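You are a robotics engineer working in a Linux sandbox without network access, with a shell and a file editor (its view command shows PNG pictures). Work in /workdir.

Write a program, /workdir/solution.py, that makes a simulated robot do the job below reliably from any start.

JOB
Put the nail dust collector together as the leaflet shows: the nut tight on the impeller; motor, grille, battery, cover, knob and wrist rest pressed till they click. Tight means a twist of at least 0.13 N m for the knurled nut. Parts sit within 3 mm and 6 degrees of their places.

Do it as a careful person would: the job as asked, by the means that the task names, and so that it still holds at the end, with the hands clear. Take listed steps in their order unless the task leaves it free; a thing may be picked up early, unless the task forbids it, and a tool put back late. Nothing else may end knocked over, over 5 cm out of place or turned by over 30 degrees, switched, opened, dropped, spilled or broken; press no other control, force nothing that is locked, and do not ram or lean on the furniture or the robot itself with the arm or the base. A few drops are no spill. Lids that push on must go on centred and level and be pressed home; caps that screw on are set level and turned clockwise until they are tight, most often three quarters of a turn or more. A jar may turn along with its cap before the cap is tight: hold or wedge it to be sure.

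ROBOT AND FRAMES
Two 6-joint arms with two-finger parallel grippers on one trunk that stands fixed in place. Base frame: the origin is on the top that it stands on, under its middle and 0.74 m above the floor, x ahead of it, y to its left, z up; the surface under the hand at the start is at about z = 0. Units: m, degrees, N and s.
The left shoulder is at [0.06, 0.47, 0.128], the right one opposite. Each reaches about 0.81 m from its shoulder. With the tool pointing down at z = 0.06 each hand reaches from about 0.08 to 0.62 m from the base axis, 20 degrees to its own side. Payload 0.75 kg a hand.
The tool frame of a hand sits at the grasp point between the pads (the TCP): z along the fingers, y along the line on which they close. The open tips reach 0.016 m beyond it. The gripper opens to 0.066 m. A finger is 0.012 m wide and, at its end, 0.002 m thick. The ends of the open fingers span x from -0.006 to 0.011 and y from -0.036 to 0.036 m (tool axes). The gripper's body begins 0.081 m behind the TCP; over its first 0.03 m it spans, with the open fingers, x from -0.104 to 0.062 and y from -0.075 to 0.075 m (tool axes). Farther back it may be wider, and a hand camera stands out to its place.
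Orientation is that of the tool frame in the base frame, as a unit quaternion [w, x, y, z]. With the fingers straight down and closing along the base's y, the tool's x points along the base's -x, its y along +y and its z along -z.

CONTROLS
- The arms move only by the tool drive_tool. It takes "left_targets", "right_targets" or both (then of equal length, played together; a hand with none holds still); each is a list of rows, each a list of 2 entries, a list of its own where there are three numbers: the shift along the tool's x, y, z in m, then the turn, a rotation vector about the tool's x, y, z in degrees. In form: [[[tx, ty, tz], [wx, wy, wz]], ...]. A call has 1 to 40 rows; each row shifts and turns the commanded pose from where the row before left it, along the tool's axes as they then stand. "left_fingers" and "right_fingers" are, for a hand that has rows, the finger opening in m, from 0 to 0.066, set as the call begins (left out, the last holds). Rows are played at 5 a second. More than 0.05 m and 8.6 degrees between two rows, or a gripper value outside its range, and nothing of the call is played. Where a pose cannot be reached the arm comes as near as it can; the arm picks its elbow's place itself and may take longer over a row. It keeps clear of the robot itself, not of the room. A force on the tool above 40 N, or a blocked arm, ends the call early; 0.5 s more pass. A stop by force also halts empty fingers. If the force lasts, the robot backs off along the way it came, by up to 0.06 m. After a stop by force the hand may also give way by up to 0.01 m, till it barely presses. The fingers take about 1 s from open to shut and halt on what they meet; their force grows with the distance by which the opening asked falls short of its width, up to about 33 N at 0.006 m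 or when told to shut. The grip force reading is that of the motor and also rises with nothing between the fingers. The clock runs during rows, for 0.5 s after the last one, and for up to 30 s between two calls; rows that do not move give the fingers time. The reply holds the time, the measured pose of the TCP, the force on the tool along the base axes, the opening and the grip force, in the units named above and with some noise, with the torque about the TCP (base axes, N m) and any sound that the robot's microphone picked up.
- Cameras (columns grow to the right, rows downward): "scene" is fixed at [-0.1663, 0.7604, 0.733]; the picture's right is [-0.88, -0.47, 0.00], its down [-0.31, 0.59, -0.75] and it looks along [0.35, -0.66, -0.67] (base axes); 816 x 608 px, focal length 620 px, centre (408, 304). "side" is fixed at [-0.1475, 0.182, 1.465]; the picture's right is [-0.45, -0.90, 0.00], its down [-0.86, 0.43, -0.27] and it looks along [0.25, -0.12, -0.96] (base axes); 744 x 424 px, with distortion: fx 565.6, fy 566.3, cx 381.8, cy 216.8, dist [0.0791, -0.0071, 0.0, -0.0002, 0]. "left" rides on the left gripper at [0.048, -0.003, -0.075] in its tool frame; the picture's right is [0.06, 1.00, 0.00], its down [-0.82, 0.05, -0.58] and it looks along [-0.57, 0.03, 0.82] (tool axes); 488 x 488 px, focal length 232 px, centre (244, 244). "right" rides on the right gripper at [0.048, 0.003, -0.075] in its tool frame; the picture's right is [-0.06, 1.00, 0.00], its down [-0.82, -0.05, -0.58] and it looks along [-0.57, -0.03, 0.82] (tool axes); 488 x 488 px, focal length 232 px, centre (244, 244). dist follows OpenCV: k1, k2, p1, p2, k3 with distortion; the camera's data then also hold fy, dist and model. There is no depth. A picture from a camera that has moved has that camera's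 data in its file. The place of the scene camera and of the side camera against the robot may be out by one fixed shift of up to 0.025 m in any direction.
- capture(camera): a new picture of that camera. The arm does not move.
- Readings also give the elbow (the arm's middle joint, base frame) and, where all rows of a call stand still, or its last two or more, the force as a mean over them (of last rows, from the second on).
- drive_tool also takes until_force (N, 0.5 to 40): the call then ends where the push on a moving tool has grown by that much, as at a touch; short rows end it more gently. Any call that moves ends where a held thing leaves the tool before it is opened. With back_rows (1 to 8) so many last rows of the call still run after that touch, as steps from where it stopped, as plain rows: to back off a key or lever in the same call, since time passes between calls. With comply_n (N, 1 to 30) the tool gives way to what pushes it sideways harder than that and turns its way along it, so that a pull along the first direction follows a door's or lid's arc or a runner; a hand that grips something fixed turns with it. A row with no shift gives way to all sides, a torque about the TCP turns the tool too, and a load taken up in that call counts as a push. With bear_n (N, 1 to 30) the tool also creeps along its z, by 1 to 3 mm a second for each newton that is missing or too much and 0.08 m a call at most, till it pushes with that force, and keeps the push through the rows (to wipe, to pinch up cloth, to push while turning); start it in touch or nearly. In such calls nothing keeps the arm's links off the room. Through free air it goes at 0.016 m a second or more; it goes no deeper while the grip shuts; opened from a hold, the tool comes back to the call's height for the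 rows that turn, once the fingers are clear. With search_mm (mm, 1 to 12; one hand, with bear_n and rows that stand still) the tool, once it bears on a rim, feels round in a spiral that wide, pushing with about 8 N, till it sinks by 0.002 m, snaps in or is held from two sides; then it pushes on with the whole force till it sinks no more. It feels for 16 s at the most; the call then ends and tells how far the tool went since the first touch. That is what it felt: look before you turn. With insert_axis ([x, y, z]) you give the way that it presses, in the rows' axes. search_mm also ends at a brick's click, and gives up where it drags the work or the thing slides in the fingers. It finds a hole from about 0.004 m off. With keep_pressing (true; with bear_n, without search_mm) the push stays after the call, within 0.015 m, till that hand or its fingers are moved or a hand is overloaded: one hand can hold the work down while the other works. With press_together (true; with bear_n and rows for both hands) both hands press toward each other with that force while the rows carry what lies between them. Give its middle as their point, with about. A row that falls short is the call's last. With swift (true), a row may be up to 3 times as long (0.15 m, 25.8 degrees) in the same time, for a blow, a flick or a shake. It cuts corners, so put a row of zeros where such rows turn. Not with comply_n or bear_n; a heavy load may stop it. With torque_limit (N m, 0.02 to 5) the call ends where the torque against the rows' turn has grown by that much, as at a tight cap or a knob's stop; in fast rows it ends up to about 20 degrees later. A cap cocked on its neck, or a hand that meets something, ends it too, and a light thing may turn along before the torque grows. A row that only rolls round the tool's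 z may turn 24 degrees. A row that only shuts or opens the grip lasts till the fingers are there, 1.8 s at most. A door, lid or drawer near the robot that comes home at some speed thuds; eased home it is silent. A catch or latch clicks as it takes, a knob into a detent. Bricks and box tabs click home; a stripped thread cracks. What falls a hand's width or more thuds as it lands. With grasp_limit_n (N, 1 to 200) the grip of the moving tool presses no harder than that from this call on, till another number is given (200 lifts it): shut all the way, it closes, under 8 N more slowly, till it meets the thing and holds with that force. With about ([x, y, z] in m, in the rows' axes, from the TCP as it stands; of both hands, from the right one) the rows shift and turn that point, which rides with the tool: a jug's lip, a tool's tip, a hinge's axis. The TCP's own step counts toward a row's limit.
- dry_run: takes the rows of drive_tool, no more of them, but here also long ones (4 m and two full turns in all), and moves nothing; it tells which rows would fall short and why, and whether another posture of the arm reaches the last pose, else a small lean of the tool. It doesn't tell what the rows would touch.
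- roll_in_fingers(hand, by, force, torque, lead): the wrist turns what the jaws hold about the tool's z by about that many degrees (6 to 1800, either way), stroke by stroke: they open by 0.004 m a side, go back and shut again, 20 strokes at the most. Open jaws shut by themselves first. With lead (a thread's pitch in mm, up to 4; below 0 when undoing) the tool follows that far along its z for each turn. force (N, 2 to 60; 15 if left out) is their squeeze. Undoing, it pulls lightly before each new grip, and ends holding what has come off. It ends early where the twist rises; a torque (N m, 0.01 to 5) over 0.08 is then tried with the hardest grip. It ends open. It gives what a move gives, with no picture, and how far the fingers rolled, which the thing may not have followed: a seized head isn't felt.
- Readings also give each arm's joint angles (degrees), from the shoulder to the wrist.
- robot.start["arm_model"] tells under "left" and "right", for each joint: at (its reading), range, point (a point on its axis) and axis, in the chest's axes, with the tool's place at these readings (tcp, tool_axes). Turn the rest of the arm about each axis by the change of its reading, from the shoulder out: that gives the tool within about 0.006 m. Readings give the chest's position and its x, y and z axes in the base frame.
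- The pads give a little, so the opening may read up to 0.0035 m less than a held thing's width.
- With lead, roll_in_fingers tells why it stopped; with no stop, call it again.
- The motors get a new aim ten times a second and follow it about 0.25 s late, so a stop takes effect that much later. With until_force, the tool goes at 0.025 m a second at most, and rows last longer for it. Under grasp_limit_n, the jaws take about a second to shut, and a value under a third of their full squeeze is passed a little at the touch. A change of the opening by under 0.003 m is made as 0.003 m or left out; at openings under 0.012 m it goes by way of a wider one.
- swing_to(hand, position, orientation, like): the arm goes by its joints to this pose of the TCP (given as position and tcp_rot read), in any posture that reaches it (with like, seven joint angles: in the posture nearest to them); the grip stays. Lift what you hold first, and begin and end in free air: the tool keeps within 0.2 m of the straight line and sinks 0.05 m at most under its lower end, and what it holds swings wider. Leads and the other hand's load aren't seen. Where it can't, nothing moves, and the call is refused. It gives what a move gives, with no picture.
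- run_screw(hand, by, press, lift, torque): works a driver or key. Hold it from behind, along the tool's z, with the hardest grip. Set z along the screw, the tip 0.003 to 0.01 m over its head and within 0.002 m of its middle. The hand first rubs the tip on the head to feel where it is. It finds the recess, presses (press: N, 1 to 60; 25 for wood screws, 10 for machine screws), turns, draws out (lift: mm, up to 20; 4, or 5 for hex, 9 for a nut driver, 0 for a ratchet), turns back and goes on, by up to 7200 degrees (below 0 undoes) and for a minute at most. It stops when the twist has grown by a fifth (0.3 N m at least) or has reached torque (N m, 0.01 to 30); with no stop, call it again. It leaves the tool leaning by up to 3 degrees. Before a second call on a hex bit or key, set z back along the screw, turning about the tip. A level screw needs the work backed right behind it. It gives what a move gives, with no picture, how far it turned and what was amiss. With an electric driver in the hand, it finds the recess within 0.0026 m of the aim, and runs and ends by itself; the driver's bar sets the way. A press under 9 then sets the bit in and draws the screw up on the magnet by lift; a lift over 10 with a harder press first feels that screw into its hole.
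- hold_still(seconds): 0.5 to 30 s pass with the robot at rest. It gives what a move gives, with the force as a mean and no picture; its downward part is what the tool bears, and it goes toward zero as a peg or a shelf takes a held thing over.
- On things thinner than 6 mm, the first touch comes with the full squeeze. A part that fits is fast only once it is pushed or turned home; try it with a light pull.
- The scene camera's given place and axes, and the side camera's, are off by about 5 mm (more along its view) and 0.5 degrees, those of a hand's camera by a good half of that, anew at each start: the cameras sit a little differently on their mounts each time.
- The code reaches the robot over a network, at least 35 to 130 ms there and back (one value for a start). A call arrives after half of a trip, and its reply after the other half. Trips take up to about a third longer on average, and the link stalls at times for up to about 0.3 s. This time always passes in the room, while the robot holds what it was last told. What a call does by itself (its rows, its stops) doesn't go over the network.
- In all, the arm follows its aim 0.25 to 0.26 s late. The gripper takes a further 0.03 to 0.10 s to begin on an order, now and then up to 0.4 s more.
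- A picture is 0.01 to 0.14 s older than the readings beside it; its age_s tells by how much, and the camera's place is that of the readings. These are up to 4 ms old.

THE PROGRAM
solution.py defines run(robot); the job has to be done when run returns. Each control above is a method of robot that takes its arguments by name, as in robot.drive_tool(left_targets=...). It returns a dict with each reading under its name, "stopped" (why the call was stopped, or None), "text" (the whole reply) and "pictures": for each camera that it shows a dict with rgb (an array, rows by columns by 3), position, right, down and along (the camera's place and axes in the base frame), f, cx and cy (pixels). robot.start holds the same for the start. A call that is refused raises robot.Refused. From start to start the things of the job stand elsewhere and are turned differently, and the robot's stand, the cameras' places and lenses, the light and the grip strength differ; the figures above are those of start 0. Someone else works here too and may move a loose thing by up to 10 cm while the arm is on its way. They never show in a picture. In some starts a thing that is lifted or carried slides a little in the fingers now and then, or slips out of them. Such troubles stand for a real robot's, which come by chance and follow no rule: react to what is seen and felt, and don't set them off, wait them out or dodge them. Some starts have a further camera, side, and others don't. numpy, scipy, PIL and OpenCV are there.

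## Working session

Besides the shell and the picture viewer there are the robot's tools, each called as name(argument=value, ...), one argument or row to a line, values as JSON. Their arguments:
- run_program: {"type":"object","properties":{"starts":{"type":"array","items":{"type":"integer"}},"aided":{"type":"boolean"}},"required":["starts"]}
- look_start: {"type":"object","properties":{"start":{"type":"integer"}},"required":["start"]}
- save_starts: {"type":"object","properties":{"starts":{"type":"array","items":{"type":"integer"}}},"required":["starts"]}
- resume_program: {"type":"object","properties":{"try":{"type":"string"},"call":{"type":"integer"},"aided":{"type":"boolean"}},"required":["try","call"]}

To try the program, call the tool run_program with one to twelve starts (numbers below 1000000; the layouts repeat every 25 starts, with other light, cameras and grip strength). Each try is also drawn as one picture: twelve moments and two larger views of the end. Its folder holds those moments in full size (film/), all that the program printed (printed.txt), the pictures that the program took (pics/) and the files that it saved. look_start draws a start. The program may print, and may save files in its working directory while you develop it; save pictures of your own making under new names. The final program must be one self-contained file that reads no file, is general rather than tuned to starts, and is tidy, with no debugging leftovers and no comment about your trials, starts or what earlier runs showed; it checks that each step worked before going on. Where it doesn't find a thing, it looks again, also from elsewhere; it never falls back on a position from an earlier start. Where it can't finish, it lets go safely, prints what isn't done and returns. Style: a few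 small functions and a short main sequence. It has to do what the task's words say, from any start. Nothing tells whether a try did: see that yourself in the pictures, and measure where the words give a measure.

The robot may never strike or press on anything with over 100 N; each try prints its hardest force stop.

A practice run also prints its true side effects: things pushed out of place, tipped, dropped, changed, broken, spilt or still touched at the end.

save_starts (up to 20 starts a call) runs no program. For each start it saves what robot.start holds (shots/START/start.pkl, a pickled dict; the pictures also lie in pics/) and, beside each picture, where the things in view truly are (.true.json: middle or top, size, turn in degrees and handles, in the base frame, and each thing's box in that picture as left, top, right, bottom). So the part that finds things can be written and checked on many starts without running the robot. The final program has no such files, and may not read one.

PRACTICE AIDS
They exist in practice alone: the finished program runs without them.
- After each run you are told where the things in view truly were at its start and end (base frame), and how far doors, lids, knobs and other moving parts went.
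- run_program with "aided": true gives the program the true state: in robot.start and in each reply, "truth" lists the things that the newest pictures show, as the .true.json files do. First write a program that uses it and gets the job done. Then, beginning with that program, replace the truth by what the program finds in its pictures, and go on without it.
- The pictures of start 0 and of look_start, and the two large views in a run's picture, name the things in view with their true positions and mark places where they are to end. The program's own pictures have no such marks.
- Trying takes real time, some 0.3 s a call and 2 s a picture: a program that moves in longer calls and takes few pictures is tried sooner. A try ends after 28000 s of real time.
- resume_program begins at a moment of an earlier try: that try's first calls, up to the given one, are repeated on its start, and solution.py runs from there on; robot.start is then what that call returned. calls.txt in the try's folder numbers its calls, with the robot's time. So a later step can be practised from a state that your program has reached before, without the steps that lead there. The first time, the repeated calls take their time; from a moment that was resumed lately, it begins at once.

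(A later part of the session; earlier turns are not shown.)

View /workdir/runs/034_start215/film.png

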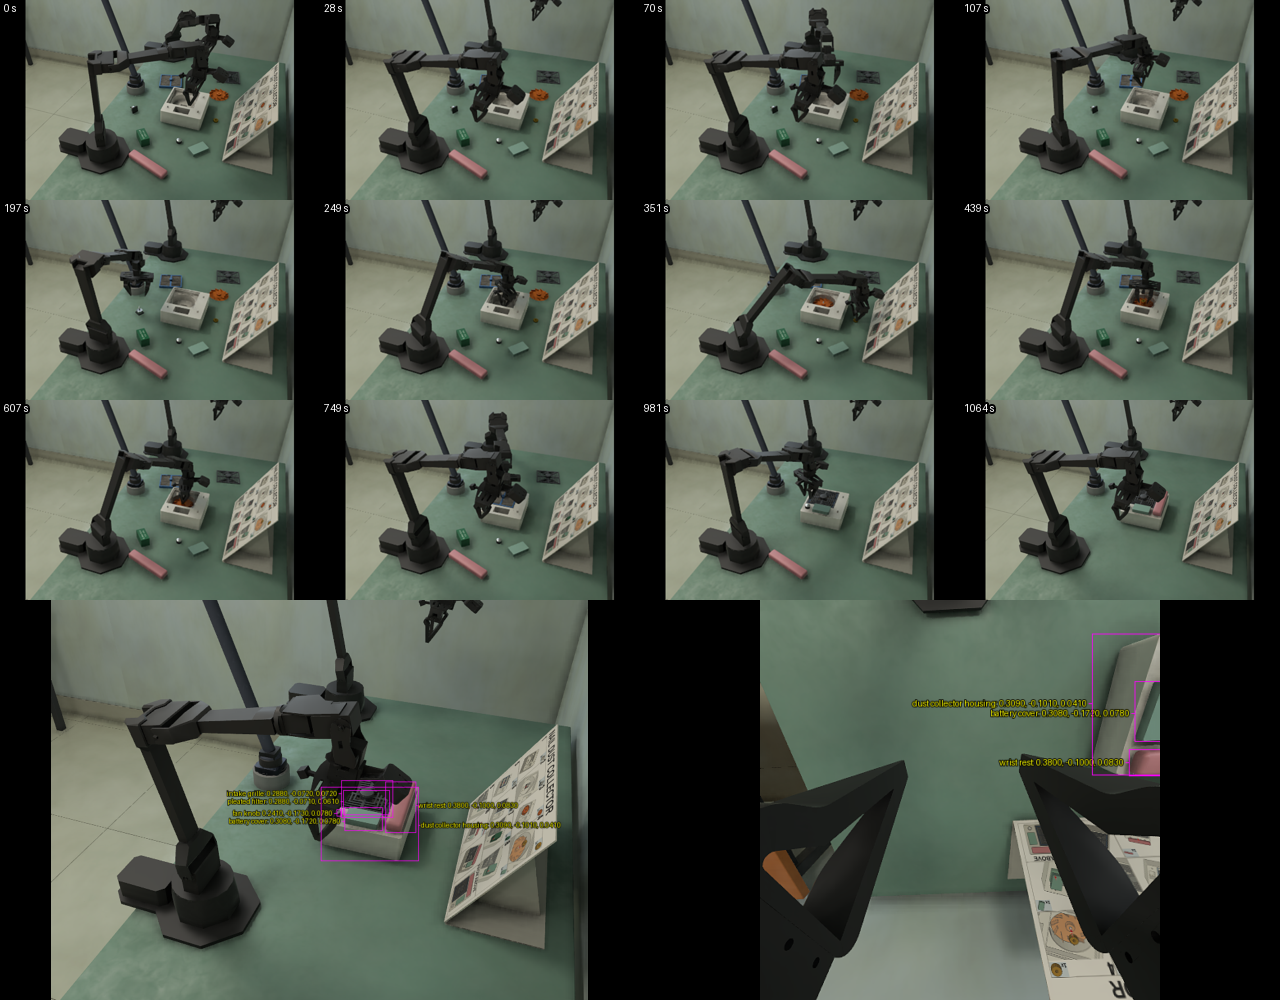

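run_program(
  starts=[226,229,232,235,239,242,245,248],
)

```text
start 226: the program ran to its end; ended at 1440 s after 670 calls; force stops 0; side effects: none; picture: runs/035_start226/film.png
truly, at the start (base frame, m): fan impeller middle [0.399, 0.175, 0.006], turned 173.0 degrees; pleated filter middle [0.229, 0.186, 0.013], turned 11.0 degrees; fan motor middle [0.167, -0.239, 0.015], turned 165.0 degrees; knurled nut middle [0.444, 0.002, 0.005], turned 162.0 degrees; intake grille middle [0.355, 0.364, 0.009], turned -15.0 degrees; battery pack middle [0.083, -0.184, 0.021], turned 95.0 degrees; battery cover middle [0.299, -0.226, 0.008], turned -80.0 degrees; fan knob middle [0.116, -0.352, 0.008], turned 61.0 degrees; wrist rest middle [0.448, -0.341, 0.013], turned 53.0 degrees; dust collector housing middle [0.26, -0.05, 0.041], turned -90.0 degrees; dust collector leaflet middle [0.592, 0.015, 0.133], turned -96.0 degrees
truly, at the end (base frame, m): fan impeller middle [0.246, -0.017, 0.03], turned 142.0 degrees; pleated filter middle [0.245, -0.017, 0.061], turned 88.0 degrees; fan motor middle [0.246, -0.017, 0.026], turned -1.0 degrees; knurled nut middle [0.246, -0.017, 0.041], turned 119.0 degrees; intake grille middle [0.246, -0.017, 0.072], turned -92.0 degrees; battery pack middle [0.261, -0.119, 0.061], turned 88.0 degrees; battery cover middle [0.261, -0.119, 0.078], turned -92.0 degrees; fan knob middle [0.194, -0.117, 0.078], turned 59.0 degrees; wrist rest middle [0.336, -0.05, 0.083], turned 88.0 degrees

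start 229: the program ran to its end; ended at 1075 s after 466 calls; force stops 0; side effects: none; picture: runs/035_start229/film.png
truly, at the start (base frame, m): fan impeller middle [0.226, 0.255, 0.006], turned -94.0 degrees; pleated filter middle [-0.036, 0.271, 0.013], turned -37.0 degrees; fan motor middle [0.093, -0.333, 0.015], turned 89.0 degrees; knurled nut middle [0.082, -0.102, 0.005], turned 160.0 degrees; intake grille middle [0.256, 0.433, 0.009], turned 25.0 degrees; battery pack middle [0.006, -0.273, 0.021], turned -72.0 degrees; battery cover middle [0.187, -0.217, 0.008], turned 5.0 degrees; fan knob middle [-0.094, -0.042, 0.008], turned 54.0 degrees; wrist rest middle [0.374, -0.237, 0.013], turned -173.0 degrees; dust collector leaflet middle [0.496, 0.126, 0.133], turned -94.0 degrees; dust collector housing middle [0.16, 0.05, 0.041], turned -90.0 degrees
truly, at the end (base frame, m): fan impeller middle [0.139, 0.078, 0.03], turned -128.0 degrees; pleated filter middle [0.139, 0.078, 0.061], turned 91.0 degrees; fan motor middle [0.139, 0.078, 0.026], turned -179.0 degrees; knurled nut middle [0.139, 0.078, 0.041], turned 140.0 degrees; intake grille middle [0.139, 0.078, 0.072], turned 1.0 degrees; battery pack middle [0.158, -0.022, 0.061], turned -89.0 degrees; battery cover middle [0.158, -0.022, 0.078], turned -89.0 degrees; fan knob middle [0.091, -0.023, 0.078], turned -51.0 degrees; wrist rest middle [0.23, 0.05, 0.083], turned -89.0 degrees; dust collector leaflet middle [0.496, 0.126, 0.133], turned -94.0 degrees

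start 232: the program ran to its end; ended at 1117 s after 508 calls; force stops 0; side effects: none; picture: runs/035_start232/film.png
truly, at the start (base frame, m): fan impeller middle [0.446, 0.09, 0.006], turned -85.0 degrees; pleated filter middle [0.139, 0.102, 0.013], turned 96.0 degrees; fan motor middle [0.468, -0.178, 0.015], turned -38.0 degrees; knurled nut middle [0.442, -0.439, 0.005], turned 48.0 degrees; intake grille middle [0.302, 0.328, 0.009], turned 73.0 degrees; battery pack middle [0.308, -0.515, 0.021], turned 174.0 degrees; battery cover middle [0.062, -0.258, 0.008], turned 87.0 degrees; fan knob middle [0.137, -0.324, 0.008], turned 179.0 degrees; wrist rest middle [0.31, -0.337, 0.013], turned 17.0 degrees; dust collector housing middle [0.31, -0.1, 0.041], turned -90.0 degrees; dust collector leaflet middle [0.627, -0.162, 0.133], turned -93.0 degrees
truly, at the end (base frame, m): fan impeller middle [0.289, -0.071, 0.03], turned -104.0 degrees; pleated filter middle [0.289, -0.071, 0.061], turned 91.0 degrees; fan motor middle [0.288, -0.071, 0.026], turned 0.0 degrees; knurled nut middle [0.288, -0.071, 0.041], turned 82.0 degrees; intake grille middle [0.288, -0.071, 0.072], turned 1.0 degrees; battery pack middle [0.308, -0.172, 0.061], turned -89.0 degrees; battery cover middle [0.308, -0.172, 0.078], turned 91.0 degrees; fan knob middle [0.241, -0.172, 0.078], turned 165.0 degrees; wrist rest middle [0.38, -0.1, 0.083], turned 91.0 degrees; dust collector housing middle [0.309, -0.101, 0.041], turned -89.0 degrees
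Trouble with the cover: it has been moved.

start 235: the program ran to its end; ended at 1089 s after 484 calls; force stops 0; side effects: none; picture: runs/035_start235/film.png
truly, at the start (base frame, m): fan impeller middle [0.355, 0.171, 0.006], turned 178.0 degrees; pleated filter middle [0.136, 0.132, 0.013], turned 65.0 degrees; fan motor middle [0.073, -0.164, 0.015], turned -52.0 degrees; knurled nut middle [0.558, -0.38, 0.005], turned 134.0 degrees; intake grille middle [0.285, 0.315, 0.009], turned -88.0 degrees; battery pack middle [0.36, -0.404, 0.021], turned -54.0 degrees; battery cover middle [0.26, -0.463, 0.008], turned -122.0 degrees; fan knob middle [0.461, -0.093, 0.008], turned 60.0 degrees; wrist rest middle [0.449, -0.343, 0.013], turned -80.0 degrees; dust collector housing middle [0.31, -0.1, 0.041], turned -90.0 degrees; dust collector leaflet middle [0.638, -0.085, 0.133], turned -90.0 degrees
truly, at the end (base frame, m): fan impeller middle [0.288, -0.071, 0.03], turned 165.0 degrees; pleated filter middle [0.288, -0.072, 0.061], turned 91.0 degrees; fan motor middle [0.288, -0.071, 0.026], turned 1.0 degrees; knurled nut middle [0.288, -0.071, 0.041], turned 168.0 degrees; intake grille middle [0.288, -0.071, 0.072], turned -89.0 degrees; battery pack middle [0.308, -0.172, 0.061], turned -89.0 degrees; battery cover middle [0.307, -0.172, 0.078], turned -89.0 degrees; fan knob middle [0.24, -0.173, 0.078], turned 76.0 degrees; wrist rest middle [0.379, -0.1, 0.083], turned -89.0 degrees; dust collector housing middle [0.308, -0.101, 0.041], turned -89.0 degrees
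Trouble with the impeller: it slipped out of the fingers.

start 239: the program ran to its end; ended at 1165 s after 561 calls; force stops 0; side effects: none; picture: runs/035_start239/film.png
truly, at the start (base frame, m): fan impeller middle [0.409, 0.337, 0.006], turned 15.0 degrees; pleated filter middle [0.092, 0.223, 0.013], turned 166.0 degrees; fan motor middle [0.085, 0.052, 0.015], turned 161.0 degrees; knurled nut middle [0.23, -0.105, 0.005], turned 149.0 degrees; intake grille middle [0.358, 0.581, 0.009], turned -48.0 degrees; battery pack middle [0.478, 0.131, 0.021], turned 143.0 degrees; battery cover middle [0.296, -0.295, 0.008], turned -139.0 degrees; fan knob middle [0.299, -0.075, 0.008], turned -44.0 degrees; wrist rest middle [0.435, -0.162, 0.013], turned -89.0 degrees; dust collector housing middle [0.31, 0.1, 0.041], turned -90.0 degrees; dust collector leaflet middle [0.643, 0.118, 0.133], turned -92.0 degrees
truly, at the end (base frame, m): fan impeller middle [0.29, 0.129, 0.03], turned -15.0 degrees; pleated filter middle [0.29, 0.128, 0.061], turned -90.0 degrees; fan motor middle [0.29, 0.129, 0.026], turned -2.0 degrees; knurled nut middle [0.29, 0.129, 0.041], turned 145.0 degrees; intake grille middle [0.29, 0.129, 0.072], turned -90.0 degrees; battery pack middle [0.308, 0.028, 0.061], turned -90.0 degrees; battery cover middle [0.308, 0.028, 0.078], turned -90.0 degrees; fan knob middle [0.241, 0.027, 0.078], turned -29.0 degrees; wrist rest middle [0.381, 0.099, 0.083], turned -90.0 degrees

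start 242: the program ran to its end; ended at 1097 s after 507 calls; force stops 0; side effects: none; picture: runs/035_start242/film.png
truly, at the start (base frame, m): fan impeller middle [0.418, 0.146, 0.006], turned 8.0 degrees; pleated filter middle [0.196, 0.122, 0.013], turned 111.0 degrees; fan motor middle [0.476, -0.102, 0.015], turned 160.0 degrees; knurled nut middle [0.215, -0.447, 0.005], turned -9.0 degrees; intake grille middle [0.253, 0.295, 0.009], turned 4.0 degrees; battery pack middle [0.56, -0.35, 0.021], turned 1.0 degrees; battery cover middle [0.161, -0.347, 0.008], turned 65.0 degrees; fan knob middle [0.262, -0.465, 0.008], turned 34.0 degrees; wrist rest middle [0.346, -0.31, 0.013], turned -149.0 degrees; dust collector housing middle [0.31, -0.1, 0.041], turned -90.0 degrees; dust collector leaflet middle [0.647, -0.047, 0.133], turned -91.0 degrees
truly, at the end (base frame, m): fan impeller middle [0.289, -0.071, 0.03], turned -8.0 degrees; pleated filter middle [0.289, -0.071, 0.061], turned 90.0 degrees; fan motor middle [0.289, -0.071, 0.026], turned 0.0 degrees; knurled nut middle [0.289, -0.071, 0.041], turned 31.0 degrees; intake grille middle [0.289, -0.071, 0.072], turned 0.0 degrees; battery pack middle [0.308, -0.171, 0.061], turned -90.0 degrees; battery cover middle [0.308, -0.171, 0.078], turned 91.0 degrees; fan knob middle [0.241, -0.172, 0.078], turned 110.0 degrees; wrist rest middle [0.38, -0.1, 0.083], turned -90.0 degrees; dust collector housing middle [0.309, -0.1, 0.041], turned -90.0 degrees

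start 245: the program ran to its end; ended at 1387 s after 645 calls; force stops 0; side effects: none; picture: runs/035_start245/film.png
truly, at the start (base frame, m): fan impeller middle [0.32, 0.168, 0.006], turned -63.0 degrees; pleated filter middle [0.116, 0.245, 0.013], turned 8.0 degrees; fan motor middle [0.526, -0.29, 0.015], turned 137.0 degrees; knurled nut middle [0.096, -0.349, 0.005], turned 90.0 degrees; intake grille middle [0.5, 0.353, 0.009], turned 76.0 degrees; battery pack middle [0.421, -0.011, 0.021], turned -127.0 degrees; battery cover middle [0.419, -0.161, 0.008], turned 90.0 degrees; fan knob middle [0.019, -0.316, 0.008], turned -28.0 degrees; wrist rest middle [0.284, -0.319, 0.013], turned -81.0 degrees; dust collector housing middle [0.26, -0.05, 0.041], turned -90.0 degrees; dust collector leaflet middle [0.583, -0.027, 0.133], turned -89.0 degrees
truly, at the end (base frame, m): fan impeller middle [0.239, -0.022, 0.03], turned -77.0 degrees; pleated filter middle [0.238, -0.021, 0.061], turned 91.0 degrees; fan motor middle [0.238, -0.021, 0.026], turned -1.0 degrees; knurled nut middle [0.238, -0.021, 0.041], turned 42.0 degrees; intake grille middle [0.238, -0.021, 0.072], turned 1.0 degrees; battery pack middle [0.258, -0.122, 0.061], turned -89.0 degrees; battery cover middle [0.258, -0.122, 0.078], turned 91.0 degrees; fan knob middle [0.191, -0.123, 0.078], turned -54.0 degrees; wrist rest middle [0.33, -0.05, 0.083], turned -90.0 degrees
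Trouble with the impeller: it does not sit in its place.

start 248: the program ran to its end; ended at 1195 s after 523 calls; force stops 0; side effects: none; picture: runs/035_start248/film.png
truly, at the start (base frame, m): fan impeller middle [0.357, 0.303, 0.006], turned -93.0 degrees; pleated filter middle [0.008, 0.193, 0.013], turned -57.0 degrees; fan motor middle [0.271, -0.156, 0.015], turned 102.0 degrees; knurled nut middle [-0.082, 0.042, 0.005], turned -68.0 degrees; intake grille middle [0.283, 0.492, 0.009], turned -108.0 degrees; battery pack middle [0.373, 0.187, 0.021], turned 22.0 degrees; battery cover middle [0.121, -0.211, 0.008], turned 66.0 degrees; fan knob middle [0.272, -0.039, 0.008], turned 144.0 degrees; wrist rest middle [0.384, -0.058, 0.013], turned -115.0 degrees; dust collector housing middle [0.21, 0.1, 0.041], turned -90.0 degrees; dust collector leaflet middle [0.563, 0.132, 0.133], turned -89.0 degrees
truly, at the end (base frame, m): fan impeller middle [0.19, 0.132, 0.03], turned -135.0 degrees; pleated filter middle [0.19, 0.131, 0.061], turned -90.0 degrees; knurled nut middle [0.19, 0.132, 0.041], turned 54.0 degrees; intake grille middle [0.19, 0.132, 0.072], turned 180.0 degrees; battery pack middle [0.208, 0.03, 0.061], turned 90.0 degrees; battery cover middle [0.208, 0.03, 0.078], turned -90.0 degrees; fan knob middle [0.141, 0.031, 0.078], turned 157.0 degrees; wrist rest middle [0.281, 0.101, 0.083], turned -90.0 degrees
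```

```bash
cd /workdir && md5sum solution.py runs/034_start200/solution.py runs/035_start248/solution.py && cat > dev/t120.py <<'EOF'
import numpy as np
# true end places: impeller filter motor nut grille battery cover knob rest (x, y, yaw); housing at the start
N=np.nan
D={
200:([260,-50],[239,-20,N, 238,-21,-90, 239,-21,89, 239,-21,N, 239,-21,0, 258,-122,90, 258,-122,-89, 191,-122,N, 330,-50,-90]),
203:([310,100],[290,130,N, 290,129,-90, 290,130,-2, 290,130,N, 290,130,0, 308,29,-90, 308,29,-90, 241,29,N, 381,100,-90]),
206:([310,0],[288,28,N, 287,28,-89, 288,28,179, 288,28,N, 288,28,1, 308,-73,91, 308,-73,91, 241,-74,N, 379,0,91]),
209:([310,0],[289,29,N, 289,30,-90, 289,29,90, 289,29,N, 289,29,-179, 308,-72,90, 308,-72,-89, 241,-72,N, 380,0,-89]),
212:([310,0],[290,30,N, 290,30,90, 290,30,1, 290,30,N, 290,30,0, 308,-71,90, 308,-71,-90, 241,-71,N, 381,0,-90]),
215:([310,-100],[288,-72,N, 288,-71,91, 288,-72,-1, 288,-72,N, 288,-72,-179, 308,-172,91, 308,-172,-89, 241,-173,N, 380,-100,91]),
218:([260,-50],[239,-21,N, 238,-21,91, 239,-21,1, 239,-21,N, 239,-21,-179, 258,-122,91, 258,-122,91, 191,-122,N, 330,-50,-89]),
221:([260,50],[240,81,N, 240,81,-90, 240,81,1, 240,81,N, 240,81,180, 258,-20,-90, 258,-20,-90, 191,-20,N, 331,51,-90]),
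226:([260,-50],[246,-17,N, 245,-17,88, 246,-17,-1, 246,-17,N, 246,-17,-92, 261,-119,88, 261,-119,-92, 194,-117,N, 336,-50,88]),
229:([160,50],[139,78,N, 139,78,91, 139,78,-179, 139,78,N, 139,78,1, 158,-22,-89, 158,-22,-89, 91,-23,N, 230,50,-89]),
232:([310,-100],[289,-71,N, 289,-71,91, 288,-71,0, 288,-71,N, 288,-71,1, 308,-172,-89, 308,-172,91, 241,-172,N, 380,-100,91]),
235:([310,-100],[288,-71,N, 288,-72,91, 288,-71,1, 288,-71,N, 288,-71,-89, 308,-172,-89, 307,-172,-89, 240,-173,N, 379,-100,-89]),
239:([310,100],[290,129,N, 290,128,-90, 290,129,-2, 290,129,N, 290,129,-90, 308,28,-90, 308,28,-90, 241,27,N, 381,99,-90]),
242:([310,-100],[289,-71,N, 289,-71,90, 289,-71,0, 289,-71,N, 289,-71,0, 308,-171,-90, 308,-171,91, 241,-172,N, 380,-100,-90]),
245:([260,-50],[239,-22,N, 238,-21,91, 238,-21,-1, 238,-21,N, 238,-21,1, 258,-122,-89, 258,-122,91, 191,-123,N, 330,-50,-90]),
248:([210,100],[190,132,N, 190,131,-90, N,N,N, 190,132,N, 190,132,180, 208,30,90, 208,30,-90, 141,31,N, 281,101,-90])}
S=np.array([-20.1+30.05j]*5+[-2.1-71.2j]*2+[-69-71j,71])
for n,(h,v) in D.items():
    v=np.array(v,float).reshape(9,3);p=v[:,0]+1j*v[:,1];k=~np.isnan(p);a,b=S[k]-S[k].mean(),p[k]-p[k].mean()
    th=np.angle((b*a.conj()).sum());r=np.exp(1j*th);c=p[k].mean()-r*S[k].mean()
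    print(n,'worst part %.1f mm'%np.abs(b-r*a).max(),'%.1f deg'%np.nanmax(np.abs((v[:,2]-np.degrees(th)+45)%90-45)),'| housing moved %.1f mm %.1f deg'%(abs(c-complex(*h)),np.degrees(th)))
EOF
python dev/t120.py; ls runs/035_start226/pics | wc -l; ls runs/035_start226/pics | sed -n '1,4p'; awk '{print $NF}' runs/035_start226/calls.txt | sort | uniq -c
python - <<'EOF'
import glob,cv2,numpy as np
ims=[]
for r in sorted(glob.glob('/workdir/runs/03[45]_*')):
    im=cv2.imread(r+'/film.png')[600:1000,50:590];im=cv2.resize(im,(432,320));cv2.putText(im,r[-3:],(5,22),0,.8,(0,255,255),2);ims.append(im)
cv2.imwrite('/workdir/dev/ends.png',np.vstack([np.hstack(ims[k:k+4]) for k in range(0,16,4)]))
EOF
```

```text
2239d86e88b9c6493ac6d11652ecd693  solution.py
2239d86e88b9c6493ac6d11652ecd693  runs/034_start200/solution.py
2239d86e88b9c6493ac6d11652ecd693  runs/035_start248/solution.py
200 worst part 0.8 mm 1.6 deg | housing moved 1.0 mm 0.6 deg
203 worst part 1.0 mm 2.0 deg | housing moved 0.1 mm 0.0 deg
206 worst part 0.7 mm 2.2 deg | housing moved 2.2 mm 1.2 deg
209 worst part 0.8 mm 0.5 deg | housing moved 0.9 mm 0.5 deg
212 worst part 0.2 mm 1.0 deg | housing moved 0.1 mm 0.0 deg
215 worst part 0.5 mm 2.1 deg | housing moved 1.8 mm 1.1 deg
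218 worst part 0.8 mm 0.4 deg | housing moved 1.1 mm 0.6 deg
221 worst part 0.2 mm 1.0 deg | housing moved 1.0 mm 0.0 deg
226 worst part 0.8 mm 0.6 deg | housing moved 5.5 mm -1.6 deg
229 worst part 0.6 mm 0.3 deg | housing moved 1.6 mm 0.7 deg
232 worst part 0.6 mm 0.7 deg | housing moved 1.2 mm 0.7 deg
235 worst part 0.8 mm 0.2 deg | housing moved 1.8 mm 0.8 deg
239 worst part 0.8 mm 2.1 deg | housing moved 1.2 mm 0.1 deg
242 worst part 0.8 mm 0.6 deg | housing moved 0.9 mm 0.6 deg
245 worst part 1.1 mm 1.9 deg | housing moved 1.5 mm 0.9 deg
248 worst part 0.6 mm 0.2 deg | housing moved 1.5 mm -0.2 deg
298
000_left.json
000_left.png
000_right.json
000_right.png
    145 capture
    525 drive_tool
```

View /workdir/dev/ends.png

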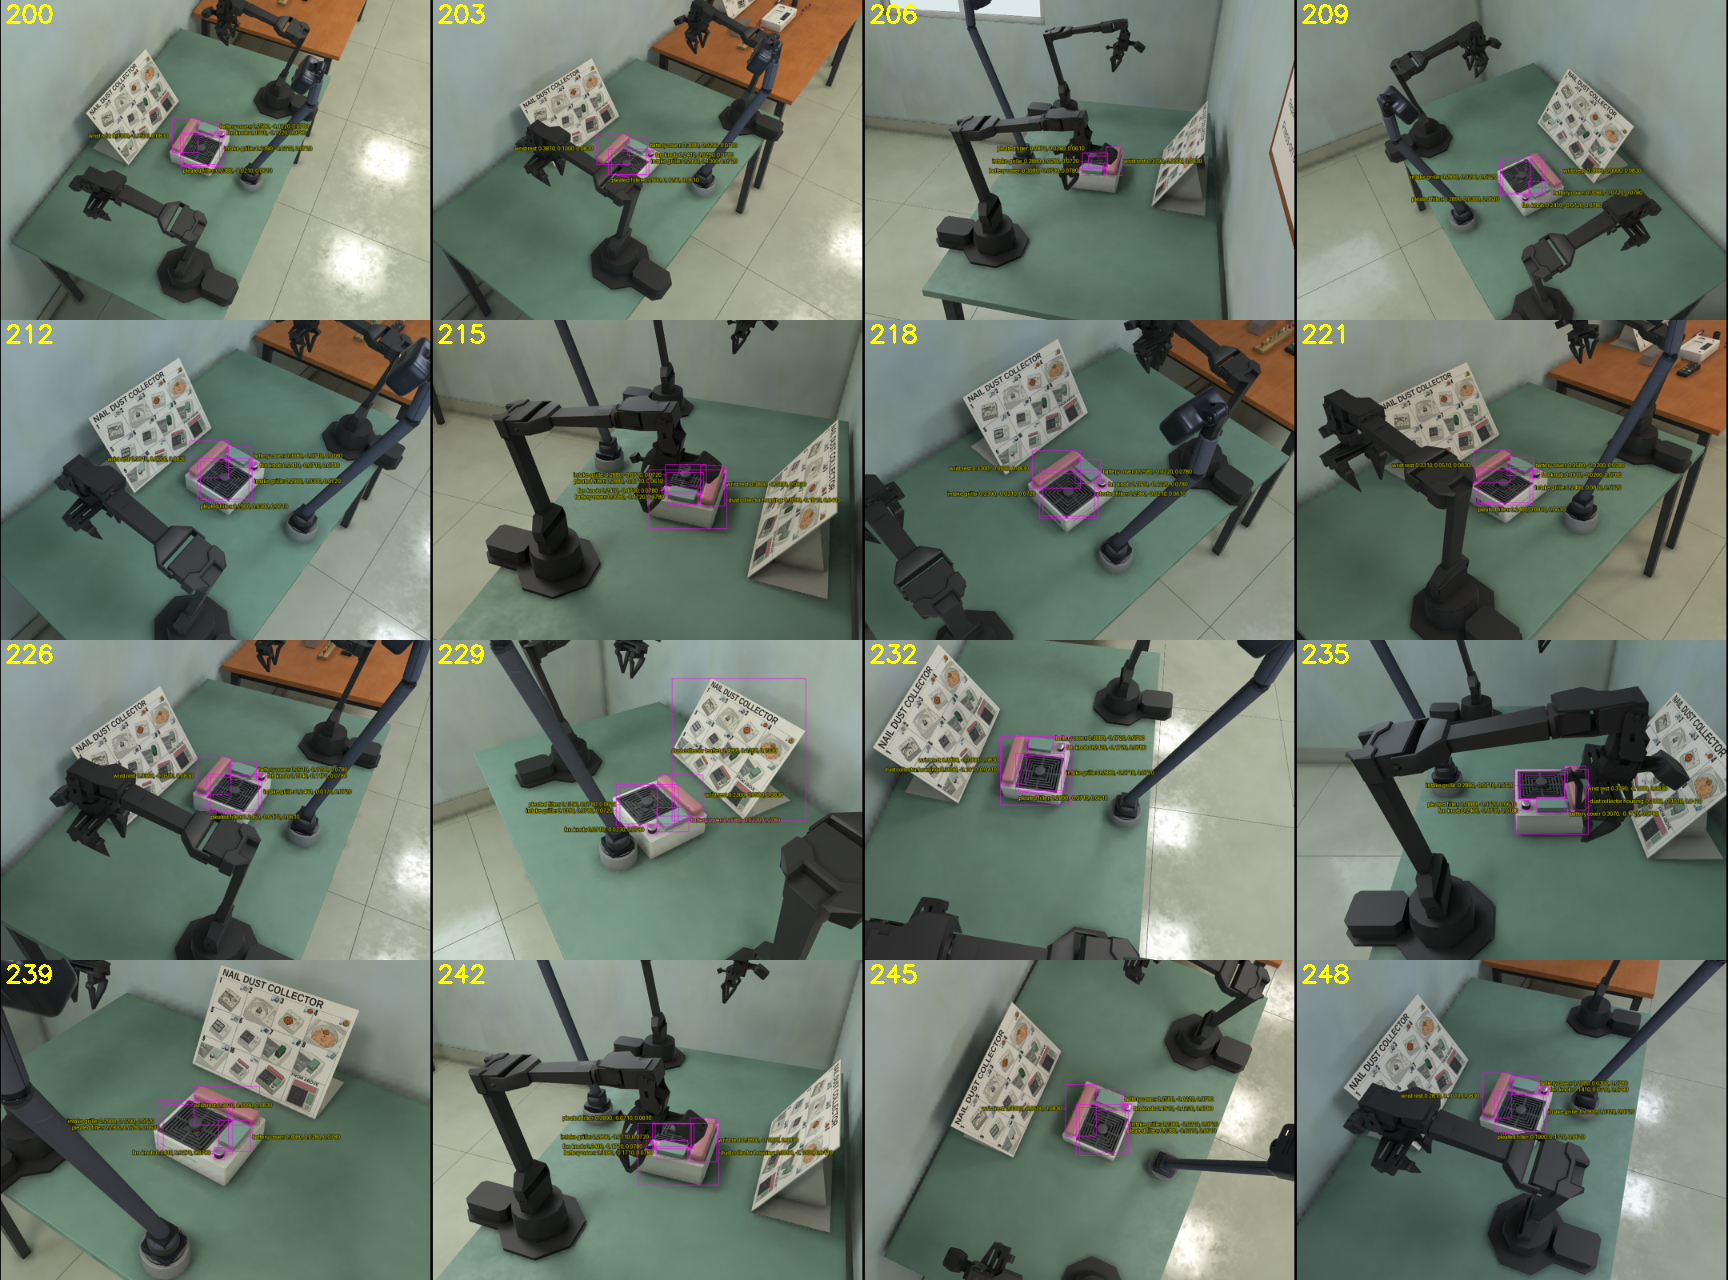

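View /workdir/runs/035_start226/film.png

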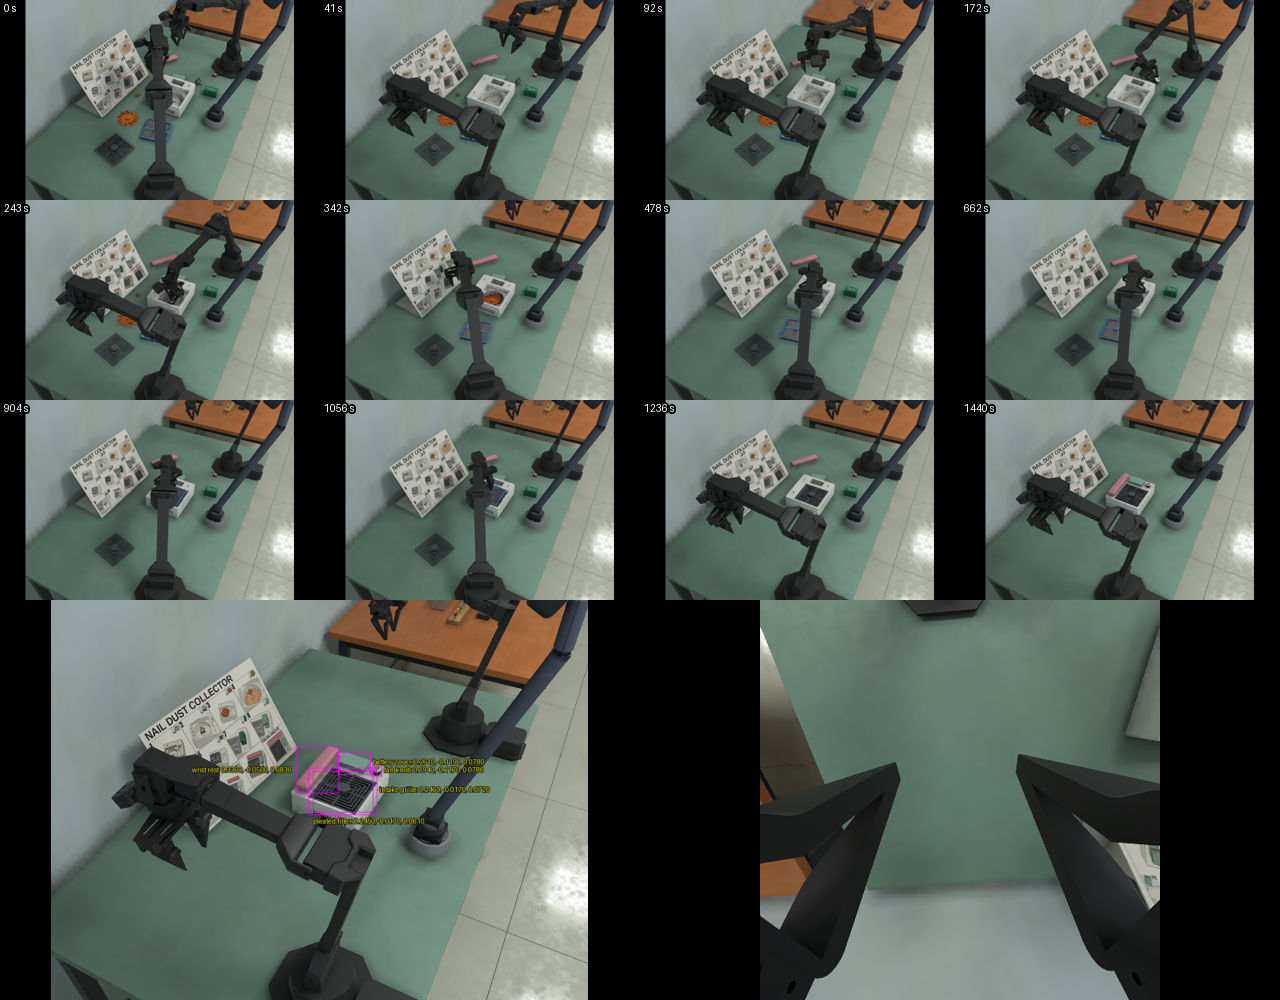

